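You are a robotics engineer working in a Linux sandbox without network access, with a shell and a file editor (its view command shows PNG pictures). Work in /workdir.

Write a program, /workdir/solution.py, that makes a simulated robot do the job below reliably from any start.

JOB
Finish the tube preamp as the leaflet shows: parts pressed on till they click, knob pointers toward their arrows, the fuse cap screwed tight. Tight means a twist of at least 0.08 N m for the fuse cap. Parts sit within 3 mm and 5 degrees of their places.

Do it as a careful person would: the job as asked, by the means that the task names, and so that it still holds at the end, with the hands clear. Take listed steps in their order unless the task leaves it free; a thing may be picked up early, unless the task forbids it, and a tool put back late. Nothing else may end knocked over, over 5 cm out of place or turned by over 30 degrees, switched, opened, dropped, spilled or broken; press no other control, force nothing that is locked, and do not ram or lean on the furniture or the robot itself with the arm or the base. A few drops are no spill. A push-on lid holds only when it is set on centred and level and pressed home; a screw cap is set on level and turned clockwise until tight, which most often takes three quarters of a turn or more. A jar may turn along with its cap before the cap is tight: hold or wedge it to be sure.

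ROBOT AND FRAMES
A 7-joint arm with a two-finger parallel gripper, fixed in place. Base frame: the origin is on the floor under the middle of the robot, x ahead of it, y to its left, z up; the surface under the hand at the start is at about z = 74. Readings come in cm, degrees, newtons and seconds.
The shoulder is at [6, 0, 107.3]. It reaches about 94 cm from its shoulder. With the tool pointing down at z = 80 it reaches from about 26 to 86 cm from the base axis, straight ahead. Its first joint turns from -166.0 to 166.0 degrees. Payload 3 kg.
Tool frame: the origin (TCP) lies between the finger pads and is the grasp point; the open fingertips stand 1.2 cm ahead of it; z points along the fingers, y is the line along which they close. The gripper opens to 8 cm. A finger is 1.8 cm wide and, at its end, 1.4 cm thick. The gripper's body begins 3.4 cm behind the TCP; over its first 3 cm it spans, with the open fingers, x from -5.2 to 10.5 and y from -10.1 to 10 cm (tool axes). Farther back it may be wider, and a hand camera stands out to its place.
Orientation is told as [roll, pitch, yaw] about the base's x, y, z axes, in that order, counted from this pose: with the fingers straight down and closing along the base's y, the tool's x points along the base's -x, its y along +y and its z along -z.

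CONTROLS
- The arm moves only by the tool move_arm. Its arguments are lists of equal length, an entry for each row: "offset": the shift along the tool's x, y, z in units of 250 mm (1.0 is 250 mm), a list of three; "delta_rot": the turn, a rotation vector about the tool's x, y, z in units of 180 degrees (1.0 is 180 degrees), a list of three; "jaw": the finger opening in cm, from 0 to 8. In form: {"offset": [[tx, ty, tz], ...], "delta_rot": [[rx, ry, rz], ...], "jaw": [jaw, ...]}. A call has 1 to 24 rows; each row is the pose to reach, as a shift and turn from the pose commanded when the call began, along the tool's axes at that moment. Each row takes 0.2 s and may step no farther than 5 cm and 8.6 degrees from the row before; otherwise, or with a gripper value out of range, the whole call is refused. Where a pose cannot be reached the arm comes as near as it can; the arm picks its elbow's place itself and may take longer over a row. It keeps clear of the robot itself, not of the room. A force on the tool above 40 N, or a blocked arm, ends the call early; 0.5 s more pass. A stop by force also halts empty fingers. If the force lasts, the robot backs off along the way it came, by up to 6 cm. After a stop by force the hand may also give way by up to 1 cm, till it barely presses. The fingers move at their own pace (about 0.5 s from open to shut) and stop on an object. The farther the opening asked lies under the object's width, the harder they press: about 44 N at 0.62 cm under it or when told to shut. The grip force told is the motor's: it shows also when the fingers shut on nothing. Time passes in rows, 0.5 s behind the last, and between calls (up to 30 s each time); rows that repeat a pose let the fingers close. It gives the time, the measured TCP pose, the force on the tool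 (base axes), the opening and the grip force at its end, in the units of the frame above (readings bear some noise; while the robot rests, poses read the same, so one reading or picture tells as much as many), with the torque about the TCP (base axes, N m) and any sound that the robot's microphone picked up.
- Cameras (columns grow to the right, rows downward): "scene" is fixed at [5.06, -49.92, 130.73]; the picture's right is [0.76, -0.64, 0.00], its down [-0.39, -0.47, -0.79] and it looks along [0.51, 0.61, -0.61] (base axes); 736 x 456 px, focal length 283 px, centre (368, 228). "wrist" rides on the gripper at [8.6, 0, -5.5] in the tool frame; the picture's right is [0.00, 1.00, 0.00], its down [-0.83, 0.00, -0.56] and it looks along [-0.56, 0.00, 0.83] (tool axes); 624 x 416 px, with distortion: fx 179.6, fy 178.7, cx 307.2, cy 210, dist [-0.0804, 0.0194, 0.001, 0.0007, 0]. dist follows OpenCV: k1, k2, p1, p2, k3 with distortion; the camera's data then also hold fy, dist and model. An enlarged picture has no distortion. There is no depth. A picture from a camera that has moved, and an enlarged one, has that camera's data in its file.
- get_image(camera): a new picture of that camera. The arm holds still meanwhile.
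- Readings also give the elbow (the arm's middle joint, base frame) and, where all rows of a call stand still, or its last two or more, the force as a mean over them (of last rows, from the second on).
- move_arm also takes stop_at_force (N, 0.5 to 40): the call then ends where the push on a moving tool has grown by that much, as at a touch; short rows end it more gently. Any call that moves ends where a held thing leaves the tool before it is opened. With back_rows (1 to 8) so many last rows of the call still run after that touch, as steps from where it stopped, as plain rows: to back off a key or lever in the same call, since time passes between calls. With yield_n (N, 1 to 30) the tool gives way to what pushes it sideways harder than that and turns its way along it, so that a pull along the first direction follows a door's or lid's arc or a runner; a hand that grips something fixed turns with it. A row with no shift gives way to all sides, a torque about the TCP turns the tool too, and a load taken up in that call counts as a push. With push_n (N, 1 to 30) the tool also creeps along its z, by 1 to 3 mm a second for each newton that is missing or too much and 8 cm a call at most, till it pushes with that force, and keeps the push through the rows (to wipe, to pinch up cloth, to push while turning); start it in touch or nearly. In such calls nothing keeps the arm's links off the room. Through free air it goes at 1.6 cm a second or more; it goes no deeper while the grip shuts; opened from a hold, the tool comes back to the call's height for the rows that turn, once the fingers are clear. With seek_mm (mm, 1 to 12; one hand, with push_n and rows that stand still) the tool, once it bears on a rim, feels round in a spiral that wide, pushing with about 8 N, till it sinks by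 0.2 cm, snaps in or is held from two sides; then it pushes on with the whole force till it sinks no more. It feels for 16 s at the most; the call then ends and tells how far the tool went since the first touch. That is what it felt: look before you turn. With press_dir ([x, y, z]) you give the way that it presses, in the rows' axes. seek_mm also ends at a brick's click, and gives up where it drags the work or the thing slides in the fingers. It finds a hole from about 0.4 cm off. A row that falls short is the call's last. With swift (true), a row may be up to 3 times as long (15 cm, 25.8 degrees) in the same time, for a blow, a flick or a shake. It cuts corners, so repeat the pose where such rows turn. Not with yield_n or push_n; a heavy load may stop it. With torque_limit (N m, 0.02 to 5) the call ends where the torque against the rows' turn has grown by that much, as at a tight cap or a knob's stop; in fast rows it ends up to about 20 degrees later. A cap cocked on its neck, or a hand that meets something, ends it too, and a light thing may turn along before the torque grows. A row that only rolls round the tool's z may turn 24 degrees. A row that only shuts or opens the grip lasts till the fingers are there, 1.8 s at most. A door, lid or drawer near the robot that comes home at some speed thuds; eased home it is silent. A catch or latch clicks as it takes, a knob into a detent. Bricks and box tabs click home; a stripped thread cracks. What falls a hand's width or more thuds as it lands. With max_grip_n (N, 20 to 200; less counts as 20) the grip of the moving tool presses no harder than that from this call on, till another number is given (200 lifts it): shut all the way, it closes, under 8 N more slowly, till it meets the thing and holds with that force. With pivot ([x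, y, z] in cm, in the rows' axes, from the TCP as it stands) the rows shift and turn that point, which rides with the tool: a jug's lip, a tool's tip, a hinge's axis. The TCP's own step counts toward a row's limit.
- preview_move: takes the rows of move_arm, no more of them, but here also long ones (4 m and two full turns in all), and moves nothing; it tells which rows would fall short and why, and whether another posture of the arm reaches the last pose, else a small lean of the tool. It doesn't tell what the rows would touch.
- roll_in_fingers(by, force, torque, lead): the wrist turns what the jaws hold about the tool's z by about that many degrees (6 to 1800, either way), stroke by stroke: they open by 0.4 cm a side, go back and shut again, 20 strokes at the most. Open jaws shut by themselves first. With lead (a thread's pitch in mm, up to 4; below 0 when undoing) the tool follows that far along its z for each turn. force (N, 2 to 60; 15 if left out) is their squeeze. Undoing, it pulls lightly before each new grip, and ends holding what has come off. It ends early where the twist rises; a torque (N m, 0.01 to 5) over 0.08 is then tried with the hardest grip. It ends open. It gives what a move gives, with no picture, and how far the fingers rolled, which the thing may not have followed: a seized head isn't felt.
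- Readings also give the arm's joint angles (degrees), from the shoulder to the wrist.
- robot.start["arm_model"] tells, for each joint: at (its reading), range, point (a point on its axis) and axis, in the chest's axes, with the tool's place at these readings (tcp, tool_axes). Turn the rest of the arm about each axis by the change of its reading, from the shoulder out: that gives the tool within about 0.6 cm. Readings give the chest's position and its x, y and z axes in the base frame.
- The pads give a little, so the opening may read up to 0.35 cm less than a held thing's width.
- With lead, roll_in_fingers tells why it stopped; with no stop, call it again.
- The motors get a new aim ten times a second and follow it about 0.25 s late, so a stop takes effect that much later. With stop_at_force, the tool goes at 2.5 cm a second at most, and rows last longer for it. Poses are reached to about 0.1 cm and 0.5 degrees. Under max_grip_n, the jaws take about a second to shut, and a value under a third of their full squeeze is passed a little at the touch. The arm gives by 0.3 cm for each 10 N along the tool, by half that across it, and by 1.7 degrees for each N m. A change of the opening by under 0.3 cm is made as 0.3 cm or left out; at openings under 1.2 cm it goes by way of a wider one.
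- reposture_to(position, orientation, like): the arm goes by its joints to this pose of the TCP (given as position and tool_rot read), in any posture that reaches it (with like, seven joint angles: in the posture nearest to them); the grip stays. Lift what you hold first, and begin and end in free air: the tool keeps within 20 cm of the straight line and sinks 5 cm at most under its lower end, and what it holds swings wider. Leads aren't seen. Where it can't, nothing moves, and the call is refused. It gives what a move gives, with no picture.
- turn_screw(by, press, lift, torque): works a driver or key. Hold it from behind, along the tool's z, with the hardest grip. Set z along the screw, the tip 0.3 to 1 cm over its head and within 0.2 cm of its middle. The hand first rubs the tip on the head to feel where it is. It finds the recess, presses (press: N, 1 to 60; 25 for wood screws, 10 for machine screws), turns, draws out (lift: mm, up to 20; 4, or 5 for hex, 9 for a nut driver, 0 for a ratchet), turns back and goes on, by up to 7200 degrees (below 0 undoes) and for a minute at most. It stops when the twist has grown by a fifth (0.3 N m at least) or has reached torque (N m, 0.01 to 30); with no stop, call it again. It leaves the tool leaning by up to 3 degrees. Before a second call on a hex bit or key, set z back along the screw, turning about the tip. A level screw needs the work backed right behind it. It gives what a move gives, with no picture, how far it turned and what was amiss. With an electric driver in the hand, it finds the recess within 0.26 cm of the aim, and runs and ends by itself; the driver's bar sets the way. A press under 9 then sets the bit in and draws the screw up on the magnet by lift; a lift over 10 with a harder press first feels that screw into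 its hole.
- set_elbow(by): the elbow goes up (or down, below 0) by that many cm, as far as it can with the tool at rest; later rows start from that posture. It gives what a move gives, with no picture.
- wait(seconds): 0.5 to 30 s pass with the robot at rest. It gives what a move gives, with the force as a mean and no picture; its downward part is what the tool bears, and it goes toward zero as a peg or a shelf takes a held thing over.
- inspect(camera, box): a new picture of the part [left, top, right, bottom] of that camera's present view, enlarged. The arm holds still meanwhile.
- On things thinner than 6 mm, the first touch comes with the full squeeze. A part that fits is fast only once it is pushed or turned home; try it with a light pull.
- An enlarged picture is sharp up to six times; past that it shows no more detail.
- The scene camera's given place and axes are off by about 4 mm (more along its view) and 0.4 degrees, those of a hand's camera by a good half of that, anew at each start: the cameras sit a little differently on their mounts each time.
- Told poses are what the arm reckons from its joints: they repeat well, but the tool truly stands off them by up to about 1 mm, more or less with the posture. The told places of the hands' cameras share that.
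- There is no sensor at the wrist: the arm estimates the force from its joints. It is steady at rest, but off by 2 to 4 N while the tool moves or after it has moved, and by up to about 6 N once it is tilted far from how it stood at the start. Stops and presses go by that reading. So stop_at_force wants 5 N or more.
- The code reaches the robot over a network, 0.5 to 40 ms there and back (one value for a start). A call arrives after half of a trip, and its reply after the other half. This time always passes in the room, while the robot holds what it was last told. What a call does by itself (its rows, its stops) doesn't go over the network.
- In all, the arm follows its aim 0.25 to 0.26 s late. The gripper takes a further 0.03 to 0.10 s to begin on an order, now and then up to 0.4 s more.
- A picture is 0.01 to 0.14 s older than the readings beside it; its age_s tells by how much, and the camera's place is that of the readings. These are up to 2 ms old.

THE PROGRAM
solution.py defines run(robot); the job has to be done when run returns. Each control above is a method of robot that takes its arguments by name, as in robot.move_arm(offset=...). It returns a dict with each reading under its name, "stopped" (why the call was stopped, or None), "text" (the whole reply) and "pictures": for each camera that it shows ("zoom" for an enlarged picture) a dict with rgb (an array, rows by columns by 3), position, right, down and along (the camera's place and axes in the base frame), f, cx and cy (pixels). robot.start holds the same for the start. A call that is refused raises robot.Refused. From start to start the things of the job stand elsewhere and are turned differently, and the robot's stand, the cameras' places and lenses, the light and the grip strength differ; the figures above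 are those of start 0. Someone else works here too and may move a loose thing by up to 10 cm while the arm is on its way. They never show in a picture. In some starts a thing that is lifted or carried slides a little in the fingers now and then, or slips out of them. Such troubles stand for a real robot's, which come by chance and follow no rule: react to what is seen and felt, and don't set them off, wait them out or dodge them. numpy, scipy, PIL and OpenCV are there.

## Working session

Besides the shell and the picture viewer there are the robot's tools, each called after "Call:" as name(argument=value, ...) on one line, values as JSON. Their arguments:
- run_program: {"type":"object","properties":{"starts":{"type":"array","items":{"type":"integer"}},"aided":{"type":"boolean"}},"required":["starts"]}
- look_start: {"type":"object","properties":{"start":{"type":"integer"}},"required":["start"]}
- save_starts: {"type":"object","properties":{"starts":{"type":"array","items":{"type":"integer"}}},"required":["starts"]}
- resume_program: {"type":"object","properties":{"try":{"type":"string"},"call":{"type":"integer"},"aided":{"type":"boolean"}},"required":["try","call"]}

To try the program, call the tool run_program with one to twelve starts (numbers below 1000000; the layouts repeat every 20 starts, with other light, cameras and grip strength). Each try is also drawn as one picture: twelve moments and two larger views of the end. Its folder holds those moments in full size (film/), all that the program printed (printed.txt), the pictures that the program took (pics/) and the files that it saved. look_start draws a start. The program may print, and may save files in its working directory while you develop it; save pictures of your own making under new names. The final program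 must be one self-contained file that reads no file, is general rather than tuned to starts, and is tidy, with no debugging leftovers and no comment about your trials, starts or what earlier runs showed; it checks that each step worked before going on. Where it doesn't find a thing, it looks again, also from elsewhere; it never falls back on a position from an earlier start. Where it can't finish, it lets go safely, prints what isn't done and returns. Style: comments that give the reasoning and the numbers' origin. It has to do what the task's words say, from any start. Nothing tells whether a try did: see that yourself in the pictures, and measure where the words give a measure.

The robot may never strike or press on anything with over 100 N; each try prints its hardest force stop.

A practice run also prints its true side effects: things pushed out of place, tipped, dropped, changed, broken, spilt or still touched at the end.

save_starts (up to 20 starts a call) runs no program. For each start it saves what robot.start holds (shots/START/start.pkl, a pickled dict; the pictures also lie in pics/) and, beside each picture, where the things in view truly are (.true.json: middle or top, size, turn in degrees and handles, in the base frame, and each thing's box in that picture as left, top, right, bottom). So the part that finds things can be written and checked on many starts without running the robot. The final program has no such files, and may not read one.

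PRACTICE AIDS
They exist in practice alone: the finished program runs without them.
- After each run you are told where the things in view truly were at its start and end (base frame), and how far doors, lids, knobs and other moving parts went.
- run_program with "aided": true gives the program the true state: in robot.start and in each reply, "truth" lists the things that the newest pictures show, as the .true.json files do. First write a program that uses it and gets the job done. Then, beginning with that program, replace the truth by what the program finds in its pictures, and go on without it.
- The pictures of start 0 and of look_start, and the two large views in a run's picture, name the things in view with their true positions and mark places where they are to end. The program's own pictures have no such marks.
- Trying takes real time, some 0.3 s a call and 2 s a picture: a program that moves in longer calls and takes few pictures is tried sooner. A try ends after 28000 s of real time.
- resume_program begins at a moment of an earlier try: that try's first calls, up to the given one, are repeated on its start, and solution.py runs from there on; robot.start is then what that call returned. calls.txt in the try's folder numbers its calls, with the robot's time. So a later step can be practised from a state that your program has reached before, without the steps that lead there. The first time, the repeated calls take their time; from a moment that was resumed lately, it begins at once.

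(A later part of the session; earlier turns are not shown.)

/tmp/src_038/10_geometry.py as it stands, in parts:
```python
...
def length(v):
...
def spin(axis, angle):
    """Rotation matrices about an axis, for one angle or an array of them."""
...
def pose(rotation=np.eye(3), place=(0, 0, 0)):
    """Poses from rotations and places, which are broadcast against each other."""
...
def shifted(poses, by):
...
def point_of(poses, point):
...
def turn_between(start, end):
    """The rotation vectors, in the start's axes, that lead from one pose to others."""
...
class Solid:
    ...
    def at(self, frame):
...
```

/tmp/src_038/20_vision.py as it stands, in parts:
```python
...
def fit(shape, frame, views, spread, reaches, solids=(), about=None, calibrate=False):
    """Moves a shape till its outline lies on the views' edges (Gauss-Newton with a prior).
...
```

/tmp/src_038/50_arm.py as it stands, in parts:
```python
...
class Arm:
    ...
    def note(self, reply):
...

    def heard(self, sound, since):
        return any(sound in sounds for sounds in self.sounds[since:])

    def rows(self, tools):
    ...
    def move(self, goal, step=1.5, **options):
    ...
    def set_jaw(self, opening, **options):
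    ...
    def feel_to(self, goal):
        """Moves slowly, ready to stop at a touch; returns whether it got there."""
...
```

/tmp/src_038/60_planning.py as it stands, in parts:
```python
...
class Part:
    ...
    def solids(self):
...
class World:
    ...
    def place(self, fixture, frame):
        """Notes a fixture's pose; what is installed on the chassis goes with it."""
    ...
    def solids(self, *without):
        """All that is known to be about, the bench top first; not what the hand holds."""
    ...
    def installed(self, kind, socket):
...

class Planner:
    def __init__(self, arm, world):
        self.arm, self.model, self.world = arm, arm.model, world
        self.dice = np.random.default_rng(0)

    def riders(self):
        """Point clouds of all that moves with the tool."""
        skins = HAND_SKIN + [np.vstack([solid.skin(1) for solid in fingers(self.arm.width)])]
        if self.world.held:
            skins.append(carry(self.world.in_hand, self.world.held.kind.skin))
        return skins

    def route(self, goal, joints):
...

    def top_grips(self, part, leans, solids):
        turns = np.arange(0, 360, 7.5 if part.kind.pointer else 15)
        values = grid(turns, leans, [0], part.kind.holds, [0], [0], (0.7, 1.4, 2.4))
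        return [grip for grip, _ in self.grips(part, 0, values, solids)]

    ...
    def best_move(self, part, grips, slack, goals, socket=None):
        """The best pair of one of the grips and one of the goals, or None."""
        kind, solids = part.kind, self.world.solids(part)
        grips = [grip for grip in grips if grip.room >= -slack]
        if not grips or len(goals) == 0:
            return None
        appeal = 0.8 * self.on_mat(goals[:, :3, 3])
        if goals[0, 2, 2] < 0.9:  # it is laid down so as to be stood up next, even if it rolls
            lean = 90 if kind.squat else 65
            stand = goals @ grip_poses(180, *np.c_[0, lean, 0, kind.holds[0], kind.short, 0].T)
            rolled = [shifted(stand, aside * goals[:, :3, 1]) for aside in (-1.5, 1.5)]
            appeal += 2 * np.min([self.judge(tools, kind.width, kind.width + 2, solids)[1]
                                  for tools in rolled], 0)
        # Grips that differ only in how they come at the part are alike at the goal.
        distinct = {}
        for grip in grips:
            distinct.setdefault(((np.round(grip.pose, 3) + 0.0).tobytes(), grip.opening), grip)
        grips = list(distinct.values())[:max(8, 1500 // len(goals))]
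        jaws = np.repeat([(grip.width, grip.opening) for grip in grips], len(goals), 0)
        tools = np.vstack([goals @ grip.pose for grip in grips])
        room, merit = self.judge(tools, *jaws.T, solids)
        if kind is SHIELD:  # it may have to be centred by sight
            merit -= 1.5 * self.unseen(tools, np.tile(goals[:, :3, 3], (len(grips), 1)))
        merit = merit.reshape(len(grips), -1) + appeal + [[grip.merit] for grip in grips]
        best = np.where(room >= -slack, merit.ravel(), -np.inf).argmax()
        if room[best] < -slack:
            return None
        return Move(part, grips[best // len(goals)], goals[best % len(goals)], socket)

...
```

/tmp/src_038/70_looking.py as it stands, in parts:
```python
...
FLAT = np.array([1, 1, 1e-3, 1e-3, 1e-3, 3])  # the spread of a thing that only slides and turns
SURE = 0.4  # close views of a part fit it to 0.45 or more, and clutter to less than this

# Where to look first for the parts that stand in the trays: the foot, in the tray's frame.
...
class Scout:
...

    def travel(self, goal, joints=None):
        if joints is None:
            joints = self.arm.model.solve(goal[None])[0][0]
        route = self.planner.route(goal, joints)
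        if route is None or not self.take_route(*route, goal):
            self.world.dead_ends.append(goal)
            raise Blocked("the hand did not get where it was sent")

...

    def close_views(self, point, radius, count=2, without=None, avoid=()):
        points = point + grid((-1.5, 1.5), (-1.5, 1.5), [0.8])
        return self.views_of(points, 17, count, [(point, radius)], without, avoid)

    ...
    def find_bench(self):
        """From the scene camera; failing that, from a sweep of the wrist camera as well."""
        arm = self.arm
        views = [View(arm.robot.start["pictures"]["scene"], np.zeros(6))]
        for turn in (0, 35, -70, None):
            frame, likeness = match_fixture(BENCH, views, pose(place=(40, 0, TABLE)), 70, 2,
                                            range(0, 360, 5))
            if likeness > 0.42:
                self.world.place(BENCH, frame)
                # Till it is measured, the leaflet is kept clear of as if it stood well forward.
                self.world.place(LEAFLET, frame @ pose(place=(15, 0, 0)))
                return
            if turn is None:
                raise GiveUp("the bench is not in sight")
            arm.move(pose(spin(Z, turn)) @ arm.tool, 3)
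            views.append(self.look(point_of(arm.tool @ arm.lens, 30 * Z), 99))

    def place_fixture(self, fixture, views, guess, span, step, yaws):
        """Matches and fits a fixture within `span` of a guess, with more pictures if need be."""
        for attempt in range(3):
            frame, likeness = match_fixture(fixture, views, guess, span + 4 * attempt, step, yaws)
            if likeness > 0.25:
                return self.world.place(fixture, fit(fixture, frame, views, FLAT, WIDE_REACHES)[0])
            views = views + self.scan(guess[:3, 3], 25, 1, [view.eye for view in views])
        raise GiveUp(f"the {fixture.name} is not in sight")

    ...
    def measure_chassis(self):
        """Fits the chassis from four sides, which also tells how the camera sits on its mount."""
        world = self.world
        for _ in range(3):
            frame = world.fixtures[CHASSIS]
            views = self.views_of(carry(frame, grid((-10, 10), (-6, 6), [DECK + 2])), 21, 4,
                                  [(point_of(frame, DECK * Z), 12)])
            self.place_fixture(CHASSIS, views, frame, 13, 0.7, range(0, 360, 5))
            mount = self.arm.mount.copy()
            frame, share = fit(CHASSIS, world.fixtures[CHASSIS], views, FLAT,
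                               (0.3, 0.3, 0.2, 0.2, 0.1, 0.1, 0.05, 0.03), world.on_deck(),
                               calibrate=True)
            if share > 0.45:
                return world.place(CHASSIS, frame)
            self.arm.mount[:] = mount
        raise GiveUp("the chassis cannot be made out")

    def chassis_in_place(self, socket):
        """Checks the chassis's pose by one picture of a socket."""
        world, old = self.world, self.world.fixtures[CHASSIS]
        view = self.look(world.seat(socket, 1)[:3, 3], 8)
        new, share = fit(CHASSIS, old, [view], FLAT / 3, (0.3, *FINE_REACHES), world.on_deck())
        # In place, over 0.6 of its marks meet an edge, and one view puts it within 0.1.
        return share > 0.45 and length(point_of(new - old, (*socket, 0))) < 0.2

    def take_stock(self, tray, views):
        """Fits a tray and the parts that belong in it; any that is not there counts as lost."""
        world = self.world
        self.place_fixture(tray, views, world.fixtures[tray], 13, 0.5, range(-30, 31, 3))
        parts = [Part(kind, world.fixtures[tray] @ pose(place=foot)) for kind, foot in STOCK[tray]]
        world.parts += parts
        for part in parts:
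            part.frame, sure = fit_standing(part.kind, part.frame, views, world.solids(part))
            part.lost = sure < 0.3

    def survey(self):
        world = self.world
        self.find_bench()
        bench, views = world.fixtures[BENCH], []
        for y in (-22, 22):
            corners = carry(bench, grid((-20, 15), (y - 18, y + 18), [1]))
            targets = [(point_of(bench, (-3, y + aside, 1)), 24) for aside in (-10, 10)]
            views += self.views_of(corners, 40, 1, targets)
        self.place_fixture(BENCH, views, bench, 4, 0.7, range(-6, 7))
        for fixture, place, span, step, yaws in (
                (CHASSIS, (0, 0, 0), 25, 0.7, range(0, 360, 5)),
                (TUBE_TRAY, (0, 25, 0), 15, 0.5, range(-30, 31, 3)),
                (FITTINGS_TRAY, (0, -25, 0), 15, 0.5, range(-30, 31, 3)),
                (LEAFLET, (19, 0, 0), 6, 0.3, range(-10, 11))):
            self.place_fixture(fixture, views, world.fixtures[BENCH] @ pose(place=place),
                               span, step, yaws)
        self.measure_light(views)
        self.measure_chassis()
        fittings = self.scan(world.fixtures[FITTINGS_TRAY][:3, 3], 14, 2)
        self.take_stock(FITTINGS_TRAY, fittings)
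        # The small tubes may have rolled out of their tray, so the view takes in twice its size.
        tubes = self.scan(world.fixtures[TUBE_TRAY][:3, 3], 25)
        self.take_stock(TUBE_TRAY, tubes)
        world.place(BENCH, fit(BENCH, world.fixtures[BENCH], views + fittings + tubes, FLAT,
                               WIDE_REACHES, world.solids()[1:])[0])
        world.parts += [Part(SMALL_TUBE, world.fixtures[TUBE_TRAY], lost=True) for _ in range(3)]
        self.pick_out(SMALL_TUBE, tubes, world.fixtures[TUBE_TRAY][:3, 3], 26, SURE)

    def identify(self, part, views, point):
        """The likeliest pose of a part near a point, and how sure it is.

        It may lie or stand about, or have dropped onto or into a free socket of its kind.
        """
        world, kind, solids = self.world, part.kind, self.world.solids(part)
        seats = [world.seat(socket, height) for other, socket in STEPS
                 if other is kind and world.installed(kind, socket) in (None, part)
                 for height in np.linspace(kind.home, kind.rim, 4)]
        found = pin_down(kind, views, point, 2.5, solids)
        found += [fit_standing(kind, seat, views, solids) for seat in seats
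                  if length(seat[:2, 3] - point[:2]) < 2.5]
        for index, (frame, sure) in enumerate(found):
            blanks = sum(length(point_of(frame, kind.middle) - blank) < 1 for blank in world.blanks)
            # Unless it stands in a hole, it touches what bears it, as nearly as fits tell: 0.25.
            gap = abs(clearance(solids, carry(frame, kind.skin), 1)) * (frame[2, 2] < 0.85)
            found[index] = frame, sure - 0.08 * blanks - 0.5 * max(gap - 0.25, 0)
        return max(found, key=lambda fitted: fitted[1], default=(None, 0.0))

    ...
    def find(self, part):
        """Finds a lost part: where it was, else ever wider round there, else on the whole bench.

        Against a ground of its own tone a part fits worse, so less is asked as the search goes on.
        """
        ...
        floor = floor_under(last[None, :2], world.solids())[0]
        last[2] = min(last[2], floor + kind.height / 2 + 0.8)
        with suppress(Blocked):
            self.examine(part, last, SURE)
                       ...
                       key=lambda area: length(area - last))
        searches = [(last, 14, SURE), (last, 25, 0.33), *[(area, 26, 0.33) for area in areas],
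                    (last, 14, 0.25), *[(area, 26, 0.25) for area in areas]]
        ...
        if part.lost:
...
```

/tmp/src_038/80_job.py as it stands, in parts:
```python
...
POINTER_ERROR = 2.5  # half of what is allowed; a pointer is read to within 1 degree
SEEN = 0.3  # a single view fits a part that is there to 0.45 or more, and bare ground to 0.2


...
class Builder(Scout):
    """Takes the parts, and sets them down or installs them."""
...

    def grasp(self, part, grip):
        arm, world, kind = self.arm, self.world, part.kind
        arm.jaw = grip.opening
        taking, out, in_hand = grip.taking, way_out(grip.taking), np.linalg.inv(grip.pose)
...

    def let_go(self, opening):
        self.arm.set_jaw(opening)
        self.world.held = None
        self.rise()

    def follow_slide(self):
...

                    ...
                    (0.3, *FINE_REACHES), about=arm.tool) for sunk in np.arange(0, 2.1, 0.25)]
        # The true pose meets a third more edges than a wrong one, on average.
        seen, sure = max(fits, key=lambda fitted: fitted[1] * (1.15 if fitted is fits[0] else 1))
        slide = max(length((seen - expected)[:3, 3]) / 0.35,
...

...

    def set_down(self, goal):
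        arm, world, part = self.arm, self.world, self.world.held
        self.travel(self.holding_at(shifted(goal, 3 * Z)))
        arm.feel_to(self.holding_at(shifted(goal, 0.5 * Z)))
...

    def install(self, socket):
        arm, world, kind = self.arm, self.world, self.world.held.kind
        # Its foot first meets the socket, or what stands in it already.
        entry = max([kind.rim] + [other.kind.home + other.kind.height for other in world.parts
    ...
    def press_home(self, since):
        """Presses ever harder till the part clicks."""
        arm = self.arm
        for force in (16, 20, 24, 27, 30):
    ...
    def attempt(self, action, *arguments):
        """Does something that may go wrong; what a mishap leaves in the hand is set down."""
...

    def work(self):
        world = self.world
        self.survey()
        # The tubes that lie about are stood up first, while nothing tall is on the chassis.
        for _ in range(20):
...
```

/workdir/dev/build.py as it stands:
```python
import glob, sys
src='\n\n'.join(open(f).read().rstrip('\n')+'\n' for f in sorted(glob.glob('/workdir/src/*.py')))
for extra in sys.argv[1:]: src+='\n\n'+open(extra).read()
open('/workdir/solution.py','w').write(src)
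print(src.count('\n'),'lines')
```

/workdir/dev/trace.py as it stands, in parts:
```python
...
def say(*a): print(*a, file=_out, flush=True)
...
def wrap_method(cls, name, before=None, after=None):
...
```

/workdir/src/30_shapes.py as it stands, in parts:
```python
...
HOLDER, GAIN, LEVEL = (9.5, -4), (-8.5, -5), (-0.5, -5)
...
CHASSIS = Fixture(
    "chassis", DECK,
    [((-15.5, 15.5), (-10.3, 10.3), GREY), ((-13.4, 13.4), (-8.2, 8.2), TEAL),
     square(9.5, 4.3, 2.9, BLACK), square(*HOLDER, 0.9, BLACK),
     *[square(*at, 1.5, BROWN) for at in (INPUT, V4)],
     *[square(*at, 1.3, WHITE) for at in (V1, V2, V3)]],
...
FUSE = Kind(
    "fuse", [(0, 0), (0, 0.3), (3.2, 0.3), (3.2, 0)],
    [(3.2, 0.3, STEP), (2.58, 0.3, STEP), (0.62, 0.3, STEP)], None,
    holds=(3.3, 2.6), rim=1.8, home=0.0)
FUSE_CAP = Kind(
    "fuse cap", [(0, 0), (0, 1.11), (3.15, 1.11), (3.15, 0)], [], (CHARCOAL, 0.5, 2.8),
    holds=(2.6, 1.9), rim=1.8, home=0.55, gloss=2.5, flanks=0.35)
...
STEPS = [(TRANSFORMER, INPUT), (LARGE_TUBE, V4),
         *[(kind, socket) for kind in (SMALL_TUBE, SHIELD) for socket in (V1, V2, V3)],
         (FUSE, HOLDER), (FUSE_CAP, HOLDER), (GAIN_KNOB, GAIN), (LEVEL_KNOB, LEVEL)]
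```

```bash
cd /workdir && grep -l crack runs/0[23]*/trace.txt; cat > dev/exp_twist.py <<'EOF'
# ---- development only: measures how tight the cap is left
def _work(self):
    arm, world = self.arm, self.world
    self.survey()
    for kind, socket in STEPS[8:10]:
        for _ in range(5):
            if not world.installed(kind, socket): self.attempt(self.advance, kind, socket)
    say('stop text:', _T.get('rolltext'))
    part = world.installed(FUSE_CAP, HOLDER)
    grip = self.planner.top_grips(part, (0,), world.solids(part, world.installed(FUSE, HOLDER)))[0]
    arm.jaw = 4.5; self.travel(shifted(grip.taking, 7 * Z)); arm.feel_to(grip.taking); arm.set_jaw(0, max_grip_n=70)
    T0 = arm.tool
    def step(deg):
        r = arm.robot.move_arm(offset=[[0, 0, 0]] * 3, delta_rot=[[0, 0, deg / 180]] * 3, jaw=[0] * 3); arm.note(r)
        p = arm.robot.inspect(camera='wrist', box=[200, 150, 420, 300])
        t = [t['yaw'] for t in p['truth'] if t['name'] == 'fuse cap']
        say('   step', deg, 'tool %.1f' % turn_between(T0, arm.tool)[2], 'torque z', r['ft_torque'][2], 'cap', t, r.get('heard', ''))
    step(0)
    if int(arm.optics['f'] * 1000) % 2 or True:
        for d in [0.3] * 4 + [-0.5] * 8 + [-2] * 5 + [-8] * 5 + [8] * 2: step(d)
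    self.let_go(4.5)
Builder.work = _work
def _rt(s, r): _T['rolltext'] = _T['last']['text'][-600:]
wrap_method(Builder, 'screw_tight', None, _rt)
EOF
python3 dev/build.py dev/trace.py dev/exp_twist.py
```

```text
2277 lines
```

Call:
run_program(starts=[43,47], aided=true)

```text
start 43: the program ran to its end; ended at 333 s after 222 calls; force stops 0; side effects: none; picture: runs/039_start43/film.png
truly, at the start (base frame, cm): preamp chassis middle [55.7, 9.7, 78.9], turned -95.0 degrees; small tube middle [72.5, 28.9, 75.5], turned 170.0 degrees; small tube middle [63.5, 36.5, 77.8], turned -90.0 degrees; small tube middle [76.4, 23.2, 75.1], turned -101.0 degrees; tube shield middle [56.5, 29.8, 77.2], turned -90.0 degrees; tube shield middle [63.5, 29.8, 77.2], turned -90.0 degrees; tube shield middle [70.3, 29.8, 77.2], turned -89.0 degrees; large tube middle [71.6, -19.9, 78.9], turned -92.0 degrees; plug-in transformer middle [71.8, -13.3, 77.9], turned -92.0 degrees; gain knob middle [64.3, -13.1, 75.5], turned -92.0 degrees; level knob middle [57.3, -12.9, 75.5], turned -92.0 degrees; fuse cap middle [63.1, -19.6, 76.1], turned -92.0 degrees; fittings tray middle [64.2, -16.3, 74.9], turned -92.0 degrees; tube tray middle [64.0, 33.0, 74.9], turned -90.0 degrees
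truly, at the end (base frame, cm): preamp chassis middle [55.7, 9.7, 78.9], turned -95.0 degrees; small tube middle [72.5, 28.9, 75.5], turned 170.0 degrees; small tube middle [63.5, 36.5, 77.8], turned -90.0 degrees; small tube middle [76.4, 23.2, 75.1], turned -101.0 degrees; tube shield middle [56.5, 29.8, 77.2], turned -90.0 degrees; tube shield middle [63.5, 29.8, 77.2], turned -90.0 degrees; tube shield middle [70.3, 29.8, 77.2], turned -89.0 degrees; large tube middle [71.6, -19.9, 78.9], turned -92.0 degrees; plug-in transformer middle [71.8, -13.3, 77.9], turned -92.0 degrees; gain knob middle [64.3, -13.1, 75.5], turned -92.0 degrees; level knob middle [57.3, -12.9, 75.5], turned -92.0 degrees; fuse cap middle [50.8, 0.6, 80.9], turned -55.0 degrees; fittings tray middle [64.2, -16.3, 74.9], turned -92.0 degrees; preamp leaflet middle [90.4, 8.5, 87.3], turned -88.0 degrees; tube tray middle [64.0, 33.0, 74.9], turned -90.0 degrees; green plug middle [83.6, -18.0, 75.1], turned -90.0 degrees
Not installed: transformer, large tube, small tube, small tube, small tube, shield, shield, shield, gain knob, level knob

start 47: the program ran to its end; ended at 325 s after 218 calls; force stops 0; side effects: none; picture: runs/039_start47/film.png
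truly, at the start (base frame, cm): preamp chassis middle [66.3, 17.9, 78.9], turned -1.0 degrees; fuse middle [54.5, -10.1, 76.1], turned -91.0 degrees; small tube middle [56.5, 46.5, 77.8], turned -90.0 degrees; small tube middle [75.7, 37.4, 76.0], turned 101.0 degrees; small tube middle [65.4, 57.9, 75.1], turned 101.0 degrees; tube shield middle [56.5, 39.8, 77.2], turned -90.0 degrees; tube shield middle [63.5, 39.8, 77.2], turned -90.0 degrees; tube shield middle [70.5, 39.8, 77.2], turned -90.0 degrees; large tube middle [70.4, -10.4, 78.9], turned -91.0 degrees; plug-in transformer middle [70.6, -3.8, 77.9], turned -91.0 degrees; gain knob middle [63.1, -3.7, 75.5], turned -91.0 degrees; level knob middle [56.1, -3.5, 75.5], turned -91.0 degrees; fuse cap middle [62.0, -10.3, 76.1], turned -91.0 degrees; tube tray middle [64.0, 43.0, 74.9], turned -90.0 degrees
truly, at the end (base frame, cm): preamp chassis middle [66.3, 17.9, 78.9], turned -1.0 degrees; small tube middle [56.5, 46.5, 77.8], turned -90.0 degrees; small tube middle [75.7, 37.4, 76.0], turned 101.0 degrees; small tube middle [65.4, 57.9, 75.1], turned 101.0 degrees; tube shield middle [56.5, 39.8, 77.2], turned -90.0 degrees; tube shield middle [63.5, 39.8, 77.2], turned -90.0 degrees; tube shield middle [70.5, 39.8, 77.2], turned -90.0 degrees; large tube middle [70.4, -10.4, 78.9], turned -91.0 degrees; plug-in transformer middle [70.6, -3.8, 77.9], turned -91.0 degrees; gain knob middle [63.1, -3.7, 75.5], turned -91.0 degrees; level knob middle [56.1, -3.5, 75.5], turned -91.0 degrees; fuse cap middle [75.7, 13.7, 80.9], turned -169.0 degrees; preamp leaflet middle [92.3, 18.8, 87.3], turned -92.0 degrees; green plug middle [83.7, -8.0, 75.1], turned -90.0 degrees; fittings tray middle [63.0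, -6.9, 74.9], turned -91.0 degrees; green plug middle [83.7, -12.0, 75.1], turned -90.0 degrees
Not installed: transformer, large tube, small tube, small tube, small tube, shield, shield, shield, gain knob, level knob
```

```bash
cd /workdir && for s in 43 47; do sed -n '/stop text/,$p' runs/039_start$s/trace.txt | cut -c1-220; done
```

```text
stop text: time_s: 287.2
position: [50.8, 0.62, 82.2]
tool_rot: [-1.5, -0.5, 34.5]
force: [-1.2, -0.6, 2.4]
mean force: [-1.16, -0.66, 2.34]
ft_torque: [0.1, -0.09, 0.05]
gripper_width: 3.54
grip_force: 0.0
joint angles: [12.5, 13.2, -10.4, 147.8, 4.5, 18.0, -36.3]
elbow: [21.1, 1.79, 136.21]
chest position: [0.01, 0.02, 107.3]
chest axes: [[1.0, 0.0, 0.0], [0.0, 1.0, 0.0], [0.0, 0.0, 1.0]]
fingers rolled: 375.0
strokes: 5
stopped: the twist at the wrist rose to the torque asked for
   step 0 tool 0.0 torque z 0.07 cap [-92.0] 
   step 0.3 tool 0.4 torque z 0.15 cap [-92.0] 
   step 0.3 tool 0.4 torque z 0.15 cap [-92.0] 
   step 0.3 tool 0.8 torque z 0.15 cap [-93.0] 
   step 0.3 tool 1.2 torque z 0.16 cap [-93.0] 
   step -0.5 tool 0.9 torque z -0.04 cap [-93.0] 
   step -0.5 tool 0.7 torque z -0.06 cap [-92.0] 
   step -0.5 tool 0.2 torque z -0.06 cap [-92.0] 
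   step -0.5 tool -0.6 torque z -0.08 cap [-91.0] 
   step -0.5 tool -0.8 torque z -0.07 cap [-91.0] 
   step -0.5 tool -1.7 torque z -0.02 cap [-90.0] 
   step -0.5 tool -2.0 torque z -0.01 cap [-90.0] 
   step -0.5 tool -2.5 torque z 0.01 cap [-89.0] 
   step -2 tool -4.4 torque z 0.08 cap [-87.0] 
   step -2 tool -6.7 torque z 0.08 cap [-85.0] 
   step -2 tool -8.6 torque z 0.14 cap [-83.0] 
   step -2 tool -10.5 torque z 0.17 cap [-81.0] 
   step -2 tool -12.6 torque z 0.21 cap [-79.0] 
   step -8 tool -20.7 torque z 0.15 cap [-71.0] 
   step -8 tool -28.8 torque z 0.18 cap [-63.0] 
   step -8 tool -36.9 torque z 0.07 cap [-55.0] 
   step -8 tool -44.7 torque z 0.05 cap [-47.0] 
   step -8 tool -52.8 torque z 0.07 cap [-39.0] 
   step 8 tool -45.0 torque z 0.04 cap [-47.0] 
   step 8 tool -36.8 torque z 0.03 cap [-55.0] 
[c222 p60 t333] END cpu 29
stop text: time_s: 273.2
position: [75.7, 13.77, 81.87]
tool_rot: [0.0, 0.8, -9.3]
force: [0.6, -0.3, -0.8]
mean force: [0.75, -0.35, -0.77]
ft_torque: [-0.07, 0.07, 0.03]
gripper_width: 3.51
grip_force: 0.1
joint angles: [11.3, 47.1, -0.2, 85.8, 0.7, 47.9, 20.0]
elbow: [34.2, 5.61, 122.79]
chest position: [-0.0, 0.0, 107.31]
chest axes: [[1.0, 0.0, 0.0], [0.0, 1.0, 0.0], [0.0, 0.0, 1.0]]
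fingers rolled: 372.0
strokes: 4
stopped: the twist at the wrist rose to the torque asked for
   step 0 tool 0.0 torque z 0.17 cap [156.0] 
   step 0.3 tool 0.3 torque z 0.18 cap [156.0] 
   step 0.3 tool 0.6 torque z 0.2 cap [156.0] 
   step 0.3 tool 0.9 torque z 0.21 cap [156.0] 
   step 0.3 tool 1.1 torque z 0.17 cap [155.0] 
   step -0.5 tool 1.0 torque z 0.13 cap [155.0] 
   step -0.5 tool 0.6 torque z 0.0 cap [156.0] 
   step -0.5 tool 0.2 torque z -0.04 cap [156.0] 
   step -0.5 tool -0.4 torque z -0.07 cap [156.0] 
   step -0.5 tool -1.0 torque z -0.02 cap [157.0] 
   step -0.5 tool -1.4 torque z -0.06 cap [157.0] 
   step -0.5 tool -1.9 torque z 0.01 cap [157.0] 
   step -0.5 tool -2.4 torque z 0.01 cap [157.0] 
   step -2 tool -4.4 torque z 0.03 cap [159.0] 
   step -2 tool -6.4 torque z 0.06 cap [161.0] 
   step -2 tool -8.4 torque z 0.02 cap [163.0] 
   step -2 tool -10.5 torque z -0.01 cap [165.0] 
   step -2 tool -12.4 torque z -0.02 cap [166.0] 
   step -8 tool -20.4 torque z 0.05 cap [175.0] 
   step -8 tool -28.6 torque z 0.08 cap [-177.0] 
   step -8 tool -36.7 torque z 0.01 cap [-169.0] 
   step -8 tool -44.4 torque z 0.05 cap [-162.0] 
   step -8 tool -52.7 torque z 0.05 cap [-153.0] 
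   step 8 tool -44.9 torque z 0.16 cap [-161.0] 
   step 8 tool -36.7 torque z 0.18 cap [-169.0] 
[c218 p60 t325] END cpu 28
```

```bash
cd /workdir && cat > dev/exp_twist.py <<'EOF'
# ---- development only: measures how tight the cap is left
def _work(self):
    arm, world = self.arm, self.world
    self.survey()
    for kind, socket in STEPS[8:10]:
        for _ in range(5):
            if not world.installed(kind, socket): self.attempt(self.advance, kind, socket)
    part = world.installed(FUSE_CAP, HOLDER)
    grip = self.planner.top_grips(part, (0,), world.solids(part, world.installed(FUSE, HOLDER)))[0]
    arm.jaw = 4.5; self.travel(shifted(grip.taking, 7 * Z)); arm.feel_to(grip.taking)
    p = arm.robot.inspect(camera='wrist', box=[200, 150, 420, 300]); say([t for t in p['truth'] if t['name'] == 'fuse cap'])
    arm.set_jaw(0, max_grip_n=70); arm.set_jaw(4.5); T0 = arm.tool
    def step(deg, jaw):
        r = arm.robot.move_arm(offset=[[0, 0, 0]] * 4, delta_rot=[[0, 0, deg / 180]] * 4, jaw=[jaw] * 4); arm.note(r)
        return turn_between(T0, arm.tool)[2], r['ft_torque'][2], r.get('heard', '')
    plan = [0.5] * 6 + [1.5] * 14 + [4] * 8
    res = []
    for jaw in (4.5, 4.5, 0):
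        arm.jaw = 4.5; arm.move(T0 @ pose(spin(Z, -4))); arm.move(T0); arm.set_jaw(jaw)
        res.append([step(d, jaw) for d in plan])
    for a, b, c in zip(*res): say('  free %.1f %.2f | free %.1f %.2f | held %.1f %.2f | diff %.2f %s' % (a[0], a[1], b[0], b[1], c[0], c[1], c[1] - (a[1] + b[1]) / 2, c[2]))
    p = arm.robot.inspect(camera='wrist', box=[200, 150, 420, 300]); say([t for t in p['truth'] if t['name'] == 'fuse cap'])
    self.let_go(4.5)
Builder.work = _work
EOF
python3 dev/build.py dev/trace.py dev/exp_twist.py
```

```text
2277 lines
```

Call:
run_program(starts=[43,47], aided=true)

```text
start 43: the program ran to its end; ended at 418 s after 268 calls; force stops 0; side effects: none; picture: runs/040_start43/film.png
truly, at the start (base frame, cm): preamp chassis middle [55.7, 9.7, 78.9], turned -95.0 degrees; small tube middle [72.5, 28.9, 75.5], turned 170.0 degrees; small tube middle [63.5, 36.5, 77.8], turned -90.0 degrees; small tube middle [76.4, 23.2, 75.1], turned -101.0 degrees; tube shield middle [56.5, 29.8, 77.2], turned -90.0 degrees; tube shield middle [63.5, 29.8, 77.2], turned -90.0 degrees; tube shield middle [70.3, 29.8, 77.2], turned -89.0 degrees; large tube middle [71.6, -19.9, 78.9], turned -92.0 degrees; plug-in transformer middle [71.8, -13.3, 77.9], turned -92.0 degrees; gain knob middle [64.3, -13.1, 75.5], turned -92.0 degrees; level knob middle [57.3, -12.9, 75.5], turned -92.0 degrees; fuse cap middle [63.1, -19.6, 76.1], turned -92.0 degrees; fittings tray middle [64.2, -16.3, 74.9], turned -92.0 degrees; tube tray middle [64.0, 33.0, 74.9], turned -90.0 degrees
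truly, at the end (base frame, cm): preamp chassis middle [55.7, 9.7, 78.9], turned -95.0 degrees; small tube middle [72.5, 28.9, 75.5], turned 170.0 degrees; small tube middle [63.5, 36.5, 77.8], turned -90.0 degrees; small tube middle [76.4, 23.2, 75.1], turned -101.0 degrees; tube shield middle [56.5, 29.8, 77.2], turned -90.0 degrees; tube shield middle [63.5, 29.8, 77.2], turned -90.0 degrees; tube shield middle [70.3, 29.8, 77.2], turned -89.0 degrees; large tube middle [71.6, -19.9, 78.9], turned -92.0 degrees; plug-in transformer middle [71.8, -13.3, 77.9], turned -92.0 degrees; gain knob middle [64.3, -13.1, 75.5], turned -92.0 degrees; level knob middle [57.3, -12.9, 75.5], turned -92.0 degrees; fuse cap middle [50.8, 0.6, 80.9], turned 109.0 degrees; fittings tray middle [64.2, -16.3, 74.9], turned -92.0 degrees; preamp leaflet middle [90.4, 8.5, 87.3], turned -88.0 degrees; tube tray middle [64.0, 33.0, 74.9], turned -90.0 degrees; green plug middle [83.6, -18.0, 75.1], turned -90.0 degrees
Not installed: transformer, large tube, small tube, small tube, small tube, shield, shield, shield, gain knob, level knob

start 47: the program ran to its end; ended at 437 s after 265 calls; force stops 0; side effects: none; picture: runs/040_start47/film.png
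truly, at the start (base frame, cm): preamp chassis middle [66.3, 17.9, 78.9], turned -1.0 degrees; fuse middle [54.5, -10.1, 76.1], turned -91.0 degrees; small tube middle [56.5, 46.5, 77.8], turned -90.0 degrees; small tube middle [75.7, 37.4, 76.0], turned 101.0 degrees; small tube middle [65.4, 57.9, 75.1], turned 101.0 degrees; tube shield middle [56.5, 39.8, 77.2], turned -90.0 degrees; tube shield middle [63.5, 39.8, 77.2], turned -90.0 degrees; tube shield middle [70.5, 39.8, 77.2], turned -90.0 degrees; large tube middle [70.4, -10.4, 78.9], turned -91.0 degrees; plug-in transformer middle [70.6, -3.8, 77.9], turned -91.0 degrees; gain knob middle [63.1, -3.7, 75.5], turned -91.0 degrees; level knob middle [56.1, -3.5, 75.5], turned -91.0 degrees; fuse cap middle [62.0, -10.3, 76.1], turned -91.0 degrees; tube tray middle [64.0, 43.0, 74.9], turned -90.0 degrees
truly, at the end (base frame, cm): preamp chassis middle [66.3, 17.9, 78.9], turned -1.0 degrees; small tube middle [56.5, 46.5, 77.8], turned -90.0 degrees; small tube middle [75.7, 37.4, 76.0], turned 101.0 degrees; small tube middle [65.4, 57.9, 75.1], turned 101.0 degrees; tube shield middle [56.5, 39.8, 77.2], turned -90.0 degrees; tube shield middle [63.5, 39.8, 77.2], turned -90.0 degrees; tube shield middle [70.5, 39.8, 77.2], turned -90.0 degrees; large tube middle [70.4, -10.4, 78.9], turned -91.0 degrees; plug-in transformer middle [70.6, -3.8, 77.9], turned -91.0 degrees; gain knob middle [63.1, -3.7, 75.5], turned -91.0 degrees; level knob middle [56.1, -3.5, 75.5], turned -91.0 degrees; fuse cap middle [75.7, 13.8, 80.9], turned 174.0 degrees; preamp leaflet middle [92.3, 18.8, 87.3], turned -92.0 degrees; green plug middle [83.7, -8.0, 75.1], turned -90.0 degrees; fittings tray middle [63.0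, -6.9, 74.9], turned -91.0 degrees; green plug middle [83.7, -12.0, 75.1], turned -90.0 degrees
Not installed: transformer, large tube, small tube, small tube, small tube, shield, shield, shield, gain knob, level knob
```

```bash
cd /workdir && for s in 43 47; do sed -n '/roll_in/,$p' runs/040_start$s/trace.txt | cut -c1-260; done
```

```text
     . 160 roll_in_fingers {'by': 700, 'force': 20, 'torque': 0.12, 'lead': 1.2} [50.88, 0.61, 82.04] foot 79.44 F [-0.92, -0.06, 1.81] w 3.51   (700.0, [0.07, -0.11, 0.09])
     . 161 roll_in_fingers {'by': 700, 'force': 20, 'torque': 0.12, 'lead': 1.2} [50.85, 0.6, 81.99] foot 79.39 F [-0.36, -1.61, 0.99] w 3.45 the twist at the wrist rose to the torque asked for  (354.0, [0.14, -0.1, 0.04])
[{'name': 'fuse cap', 'centre': [50.8, 0.6, 80.9], 'size': [2.3, 2.3, 3.2], 'yaw': 116.0, 'tilt': 0, 'foot_top_z': [79.3, 82.5]}]
  free 0.6 0.03 | free 0.6 0.04 | held 0.2 0.25 | diff 0.21 
  free 1.1 0.00 | free 1.1 0.03 | held 1.0 0.24 | diff 0.22 
  free 1.6 -0.03 | free 1.6 0.01 | held 1.3 0.27 | diff 0.28 
  free 2.1 -0.02 | free 2.1 -0.04 | held 1.8 0.28 | diff 0.31 
  free 2.6 0.02 | free 2.6 -0.01 | held 2.3 0.29 | diff 0.28 
  free 3.1 0.01 | free 3.1 -0.03 | held 2.8 0.29 | diff 0.30 
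  free 4.6 -0.02 | free 4.4 -0.04 | held 4.1 0.33 | diff 0.36 
  free 6.1 0.00 | free 6.2 -0.02 | held 5.9 0.29 | diff 0.30 
  free 7.6 0.07 | free 7.7 -0.02 | held 7.1 0.31 | diff 0.28 
  free 9.1 0.03 | free 8.9 0.10 | held 8.8 0.33 | diff 0.27 
  free 10.6 0.04 | free 10.7 0.03 | held 10.0 0.33 | diff 0.30 
  free 12.1 0.08 | free 12.1 0.00 | held 11.9 0.21 | diff 0.17 
  free 13.4 0.10 | free 13.6 -0.02 | held 13.6 0.09 | diff 0.05 
  free 14.8 0.09 | free 14.9 0.02 | held 14.8 0.25 | diff 0.20 
  free 16.5 0.16 | free 16.4 0.02 | held 15.9 0.27 | diff 0.18 
  free 17.8 0.20 | free 18.2 -0.02 | held 17.4 0.40 | diff 0.31 
  free 19.7 0.17 | free 19.4 -0.08 | held 18.8 0.34 | diff 0.30 
  free 21.0 0.19 | free 21.2 -0.06 | held 20.1 0.46 | diff 0.40 
  free 22.5 0.09 | free 22.6 -0.01 | held 21.7 0.34 | diff 0.30 
  free 24.0 0.13 | free 24.1 -0.04 | held 23.3 0.38 | diff 0.34 
  free 28.1 0.16 | free 28.1 0.07 | held 27.8 0.41 | diff 0.29 
  free 32.0 0.07 | free 32.1 -0.05 | held 31.7 0.31 | diff 0.30 
  free 36.1 0.03 | free 36.1 -0.03 | held 35.9 0.25 | diff 0.25 
  free 40.0 0.04 | free 40.0 -0.01 | held 39.9 0.16 | diff 0.15 
  free 44.0 -0.04 | free 44.0 -0.06 | held 43.9 0.21 | diff 0.26 
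  free 48.0 0.03 | free 47.9 0.09 | held 47.4 0.45 | diff 0.39 
  free 51.9 -0.01 | free 51.9 0.04 | held 51.6 0.40 | diff 0.39 
  free 55.9 0.05 | free 55.8 -0.03 | held 55.3 0.26 | diff 0.25 
[{'name': 'fuse cap', 'centre': [50.8, 0.6, 80.9], 'size': [2.3, 2.3, 3.2], 'yaw': 109.0, 'tilt': 0, 'foot_top_z': [79.3, 82.5]}]
[c268 p38 t418] END cpu 31
     . 157 roll_in_fingers {'by': 700, 'force': 20, 'torque': 0.12, 'lead': 1.2} [75.66, 13.82, 81.93] foot 79.33 F [1.16, -0.06, -0.48] w 3.52   (700.0, [-0.03, 0.16, 0.08])
     . 158 roll_in_fingers {'by': 700, 'force': 20, 'torque': 0.12, 'lead': 1.2} [75.64, 13.79, 81.86] foot 79.26 F [0.42, -1.24, -0.04] w 3.51 the twist at the wrist rose to the torque asked for  (366.0, [0.04, 0.12, 0.07])
[{'name': 'fuse cap', 'centre': [75.7, 13.8, 80.9], 'size': [2.3, 2.3, 3.2], 'yaw': 175.0, 'tilt': 0, 'foot_top_z': [79.3, 82.5]}]
  free 0.7 0.03 | free 0.4 -0.01 | held 0.1 0.15 | diff 0.14 
  free 1.2 0.05 | free 1.0 -0.02 | held 0.5 0.13 | diff 0.12 
  free 1.7 0.03 | free 1.5 0.01 | held 1.0 0.15 | diff 0.13 
  free 2.2 0.02 | free 2.0 0.02 | held 1.3 0.23 | diff 0.21 
  free 2.7 0.00 | free 2.5 0.02 | held 1.8 0.17 | diff 0.16 
  free 3.2 0.01 | free 3.0 -0.02 | held 2.4 0.42 | diff 0.42 
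  free 4.4 0.05 | free 4.5 0.00 | held 3.9 0.31 | diff 0.28 
  free 5.9 0.08 | free 6.3 -0.01 | held 5.5 0.31 | diff 0.28 
  free 7.4 0.12 | free 7.6 0.00 | held 7.0 0.32 | diff 0.26 
  free 8.8 0.11 | free 9.0 0.00 | held 8.5 0.41 | diff 0.35 
  free 10.6 0.06 | free 10.8 0.01 | held 10.2 0.22 | diff 0.18 
  free 12.1 0.14 | free 12.2 0.04 | held 11.2 0.25 | diff 0.16 
  free 13.6 0.15 | free 13.7 0.09 | held 13.3 0.20 | diff 0.08 
  free 15.0 0.12 | free 15.2 0.10 | held 14.7 0.21 | diff 0.10 
  free 16.4 0.13 | free 16.5 0.10 | held 16.0 0.07 | diff -0.04 
  free 17.9 0.10 | free 18.0 0.09 | held 17.6 0.20 | diff 0.11 
  free 19.7 0.14 | free 19.5 0.09 | held 19.2 0.11 | diff -0.01 
  free 21.1 0.10 | free 20.9 0.02 | held 20.5 0.17 | diff 0.11 
  free 22.4 0.10 | free 22.7 -0.05 | held 22.3 0.23 | diff 0.21 
  free 23.8 0.14 | free 24.2 0.01 | held 23.6 0.20 | diff 0.12 
  free 28.0 0.08 | free 28.3 -0.10 | held 28.0 0.04 | diff 0.05 
  free 32.1 0.03 | free 32.0 -0.04 | held 31.6 0.32 | diff 0.33 
  free 36.1 0.00 | free 36.0 -0.09 | held 35.2 0.37 | diff 0.41 
  free 39.8 -0.07 | free 40.2 -0.04 | held 39.5 0.44 | diff 0.49 
  free 44.0 -0.01 | free 44.1 -0.02 | held 43.3 0.24 | diff 0.26 
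  free 48.1 -0.05 | free 48.2 0.02 | held 47.6 0.18 | diff 0.20 
  free 51.9 -0.03 | free 52.0 0.03 | held 51.8 0.15 | diff 0.15 
  free 55.7 0.09 | free 56.1 -0.03 | held 55.8 -0.03 | diff -0.06 
[{'name': 'fuse cap', 'centre': [75.7, 13.8, 80.9], 'size': [2.3, 2.3, 3.2], 'yaw': 174.0, 'tilt': 0, 'foot_top_z': [79.3, 82.5]}]
[c265 p37 t437] END cpu 28
```

```bash
cd /workdir && python3 - <<'EOF'
def sub(f,a,b):
    p='/workdir/src/'+f; s=open(p).read(); assert s.count(a)==1,(f,a,s.count(a)); open(p,'w').write(s.replace(a,b))
sub('80_job.py','''SEEN = 0.3  # a single view fits a part that is there to 0.45 or more, and bare ground to 0.2
''','')
sub('70_looking.py','''SURE = 0.4  # close views of a part fit it to 0.45 or more, and clutter to less than this
''','''# How well (0 to 1) a part has to fit. A real one fits to about 0.6, bare ground to 0.2, and the
# likeliest bit of clutter in a search to 0.35.
SEEN, SURE = 0.3, 0.4  # where it is expected; where it is searched for
''')
sub('70_looking.py','part.lost = sure < 0.3\n','part.lost = sure < SEEN\n')
sub('70_looking.py','''            if likeness > 0.42:
''','''            if likeness > 0.42:  # its rough painting correlates by 0.6, or by 0.3 if misplaced
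''')
sub('70_looking.py','''            if likeness > 0.25:
''','''            if likeness > 0.25:  # half of what the chassis scores, which is the least flat
''')
sub('70_looking.py','''            if share > 0.45:
                return world.place(CHASSIS, frame)
''','''            if share > 0.45:  # of a right fit, three quarters meet an edge
                return world.place(CHASSIS, frame)
''')
sub('70_looking.py','''        # In place, over 0.6 of its marks meet an edge, and one view puts it within 0.1.
        return share > 0.45 and length(point_of(new - old, (*socket, 0))) < 0.2
''','''        # A single view is good to about 0.1, so only twice that counts as a shift.
        return share > 0.45 and length(point_of(new - old, (*socket, 0))) < 0.2
''')
sub('70_looking.py','''    def survey(self):
        world = self.world
''','''    def survey(self):
        """Finds everything from coarse to fine: the bench, what stands on it, then the parts.

        The leaflet stands at the back and the chassis before it, with a tray on either side.
        """
        world = self.world
''')
sub('70_looking.py','''    def travel(self, goal, joints=None):
''','''    def travel(self, goal, joints=None):
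        """Brings the tool to a pose by a way that is clear of all that is known."""
''')
sub('70_looking.py','''    def close_views(self, point, radius, count=2, without=None, avoid=()):
''','''    def close_views(self, point, radius, count=2, without=None, avoid=()):
        """From 17 away, the fingertips keep about 5 above what is looked at."""
''')
sub('70_looking.py','''            blanks = sum(length(point_of(frame, kind.middle) - blank) < 1 for blank in world.blanks)
''','''            # Each blank that was drawn at a place lets the next best fit have a chance.
            blanks = sum(length(point_of(frame, kind.middle) - blank) < 1 for blank in world.blanks)
''')
sub('70_looking.py','''        last[2] = min(last[2], floor + kind.height / 2 + 0.8)
''','''        last[2] = min(last[2], floor + kind.height / 2 + 0.8)  # it may have fallen from there
''')
sub('70_looking.py','''        searches = [(last, 14, SURE)''','''        # Someone may move a part by 10, and one that has fallen may roll much farther.
        searches = [(last, 14, SURE)''')
sub('80_job.py','''        # The true pose meets a third more edges than a wrong one, on average.
''','''        # A part's rings resemble each other, so a slide has to fit clearly better than none.
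''')
sub('80_job.py','''    def grasp(self, part, grip):
''','''    def grasp(self, part, grip):
        """Closes the fingers on a part, after a last look at it from just above."""
''')
sub('80_job.py','''    def let_go(self, opening):
''','''    def let_go(self, opening):
        """Opens the fingers and draws them off the part."""
''')
sub('80_job.py','''    def set_down(self, goal):
''','''    def set_down(self, goal):
        """Lowers the held part till it bears, which may be up to 0.8 lower than reckoned."""
''')
sub('80_job.py','''    def install(self, socket):
''','''    def install(self, socket):
        """Sets the held part into a socket, and presses or screws it home."""
''')
sub('80_job.py','''        """Presses ever harder till the part clicks."""
''','''        """Presses ever harder till the part clicks; the transformer takes about 27 N, and the
        others 20."""
''')
sub('80_job.py','''    def work(self):
        world = self.world
''','''    def work(self):
        """The whole job. A part takes up to three moves; the limits leave room for mishaps."""
        world = self.world
''')
sub('60_planning.py','''class Planner:
''','''class Planner:
    """Chooses ways, viewpoints, grips and places. Choices are ranked by a merit, in which a cm
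    of room counts 6, and 100 degrees of the tool's tilt or 40 nearer to a joint's limit count 1."""

''')
sub('60_planning.py','''    def top_grips(self, part, leans, solids):
''','''    def top_grips(self, part, leans, solids):
        """Grips on a standing part from above; a knob's has to suit its pointer as well."""
''')
sub('60_planning.py','''        """The best pair of one of the grips and one of the goals, or None."""
''','''        """The best pair of a grip and a goal that lacks at most `slack` of its room, or None."""
''')
sub('50_arm.py','''    def heard(self, sound, since):
''','''    def heard(self, sound, since):
        """Whether a sound came with any reply from that count of replies on."""
''')
EOF
python3 - <<'EOF'
import numpy as np
# check the close-view comment: fingertip height over the target when the eye is 17 away
print(17*np.cos(np.radians(22))-5.5-1.2)
EOF
awk 'length>100 {print FILENAME":"FNR": "length": "$0}' src/*.py
```

```text
9.062125527635388
```

```bash
cd /workdir && sed -i 's/the fingertips keep about 5 above what is looked at/the fingertips keep 5 to 10 above what is looked at/' src/70_looking.py && python3 dev/build.py && python3 -c "
import ast;ast.parse(open('solution.py').read())
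import importlib.util as u; s=u.spec_from_file_location('s','solution.py'); m=u.module_from_spec(s); s.loader.exec_module(m); print(m.run)" && grep -n "open(\|pickle\|truth\|print(" solution.py; rm -rf __pycache__; cp -r src /tmp/src_041
```

```text
2200 lines
<function run at 0x7f668a571bc0>
2152:                print(f"Trying again: {trouble}.")
2197:        print(f"Stopping: {reason}.")
2200:    print("Not installed: " + ", ".join(missing) if missing else "The preamp is finished.")
```

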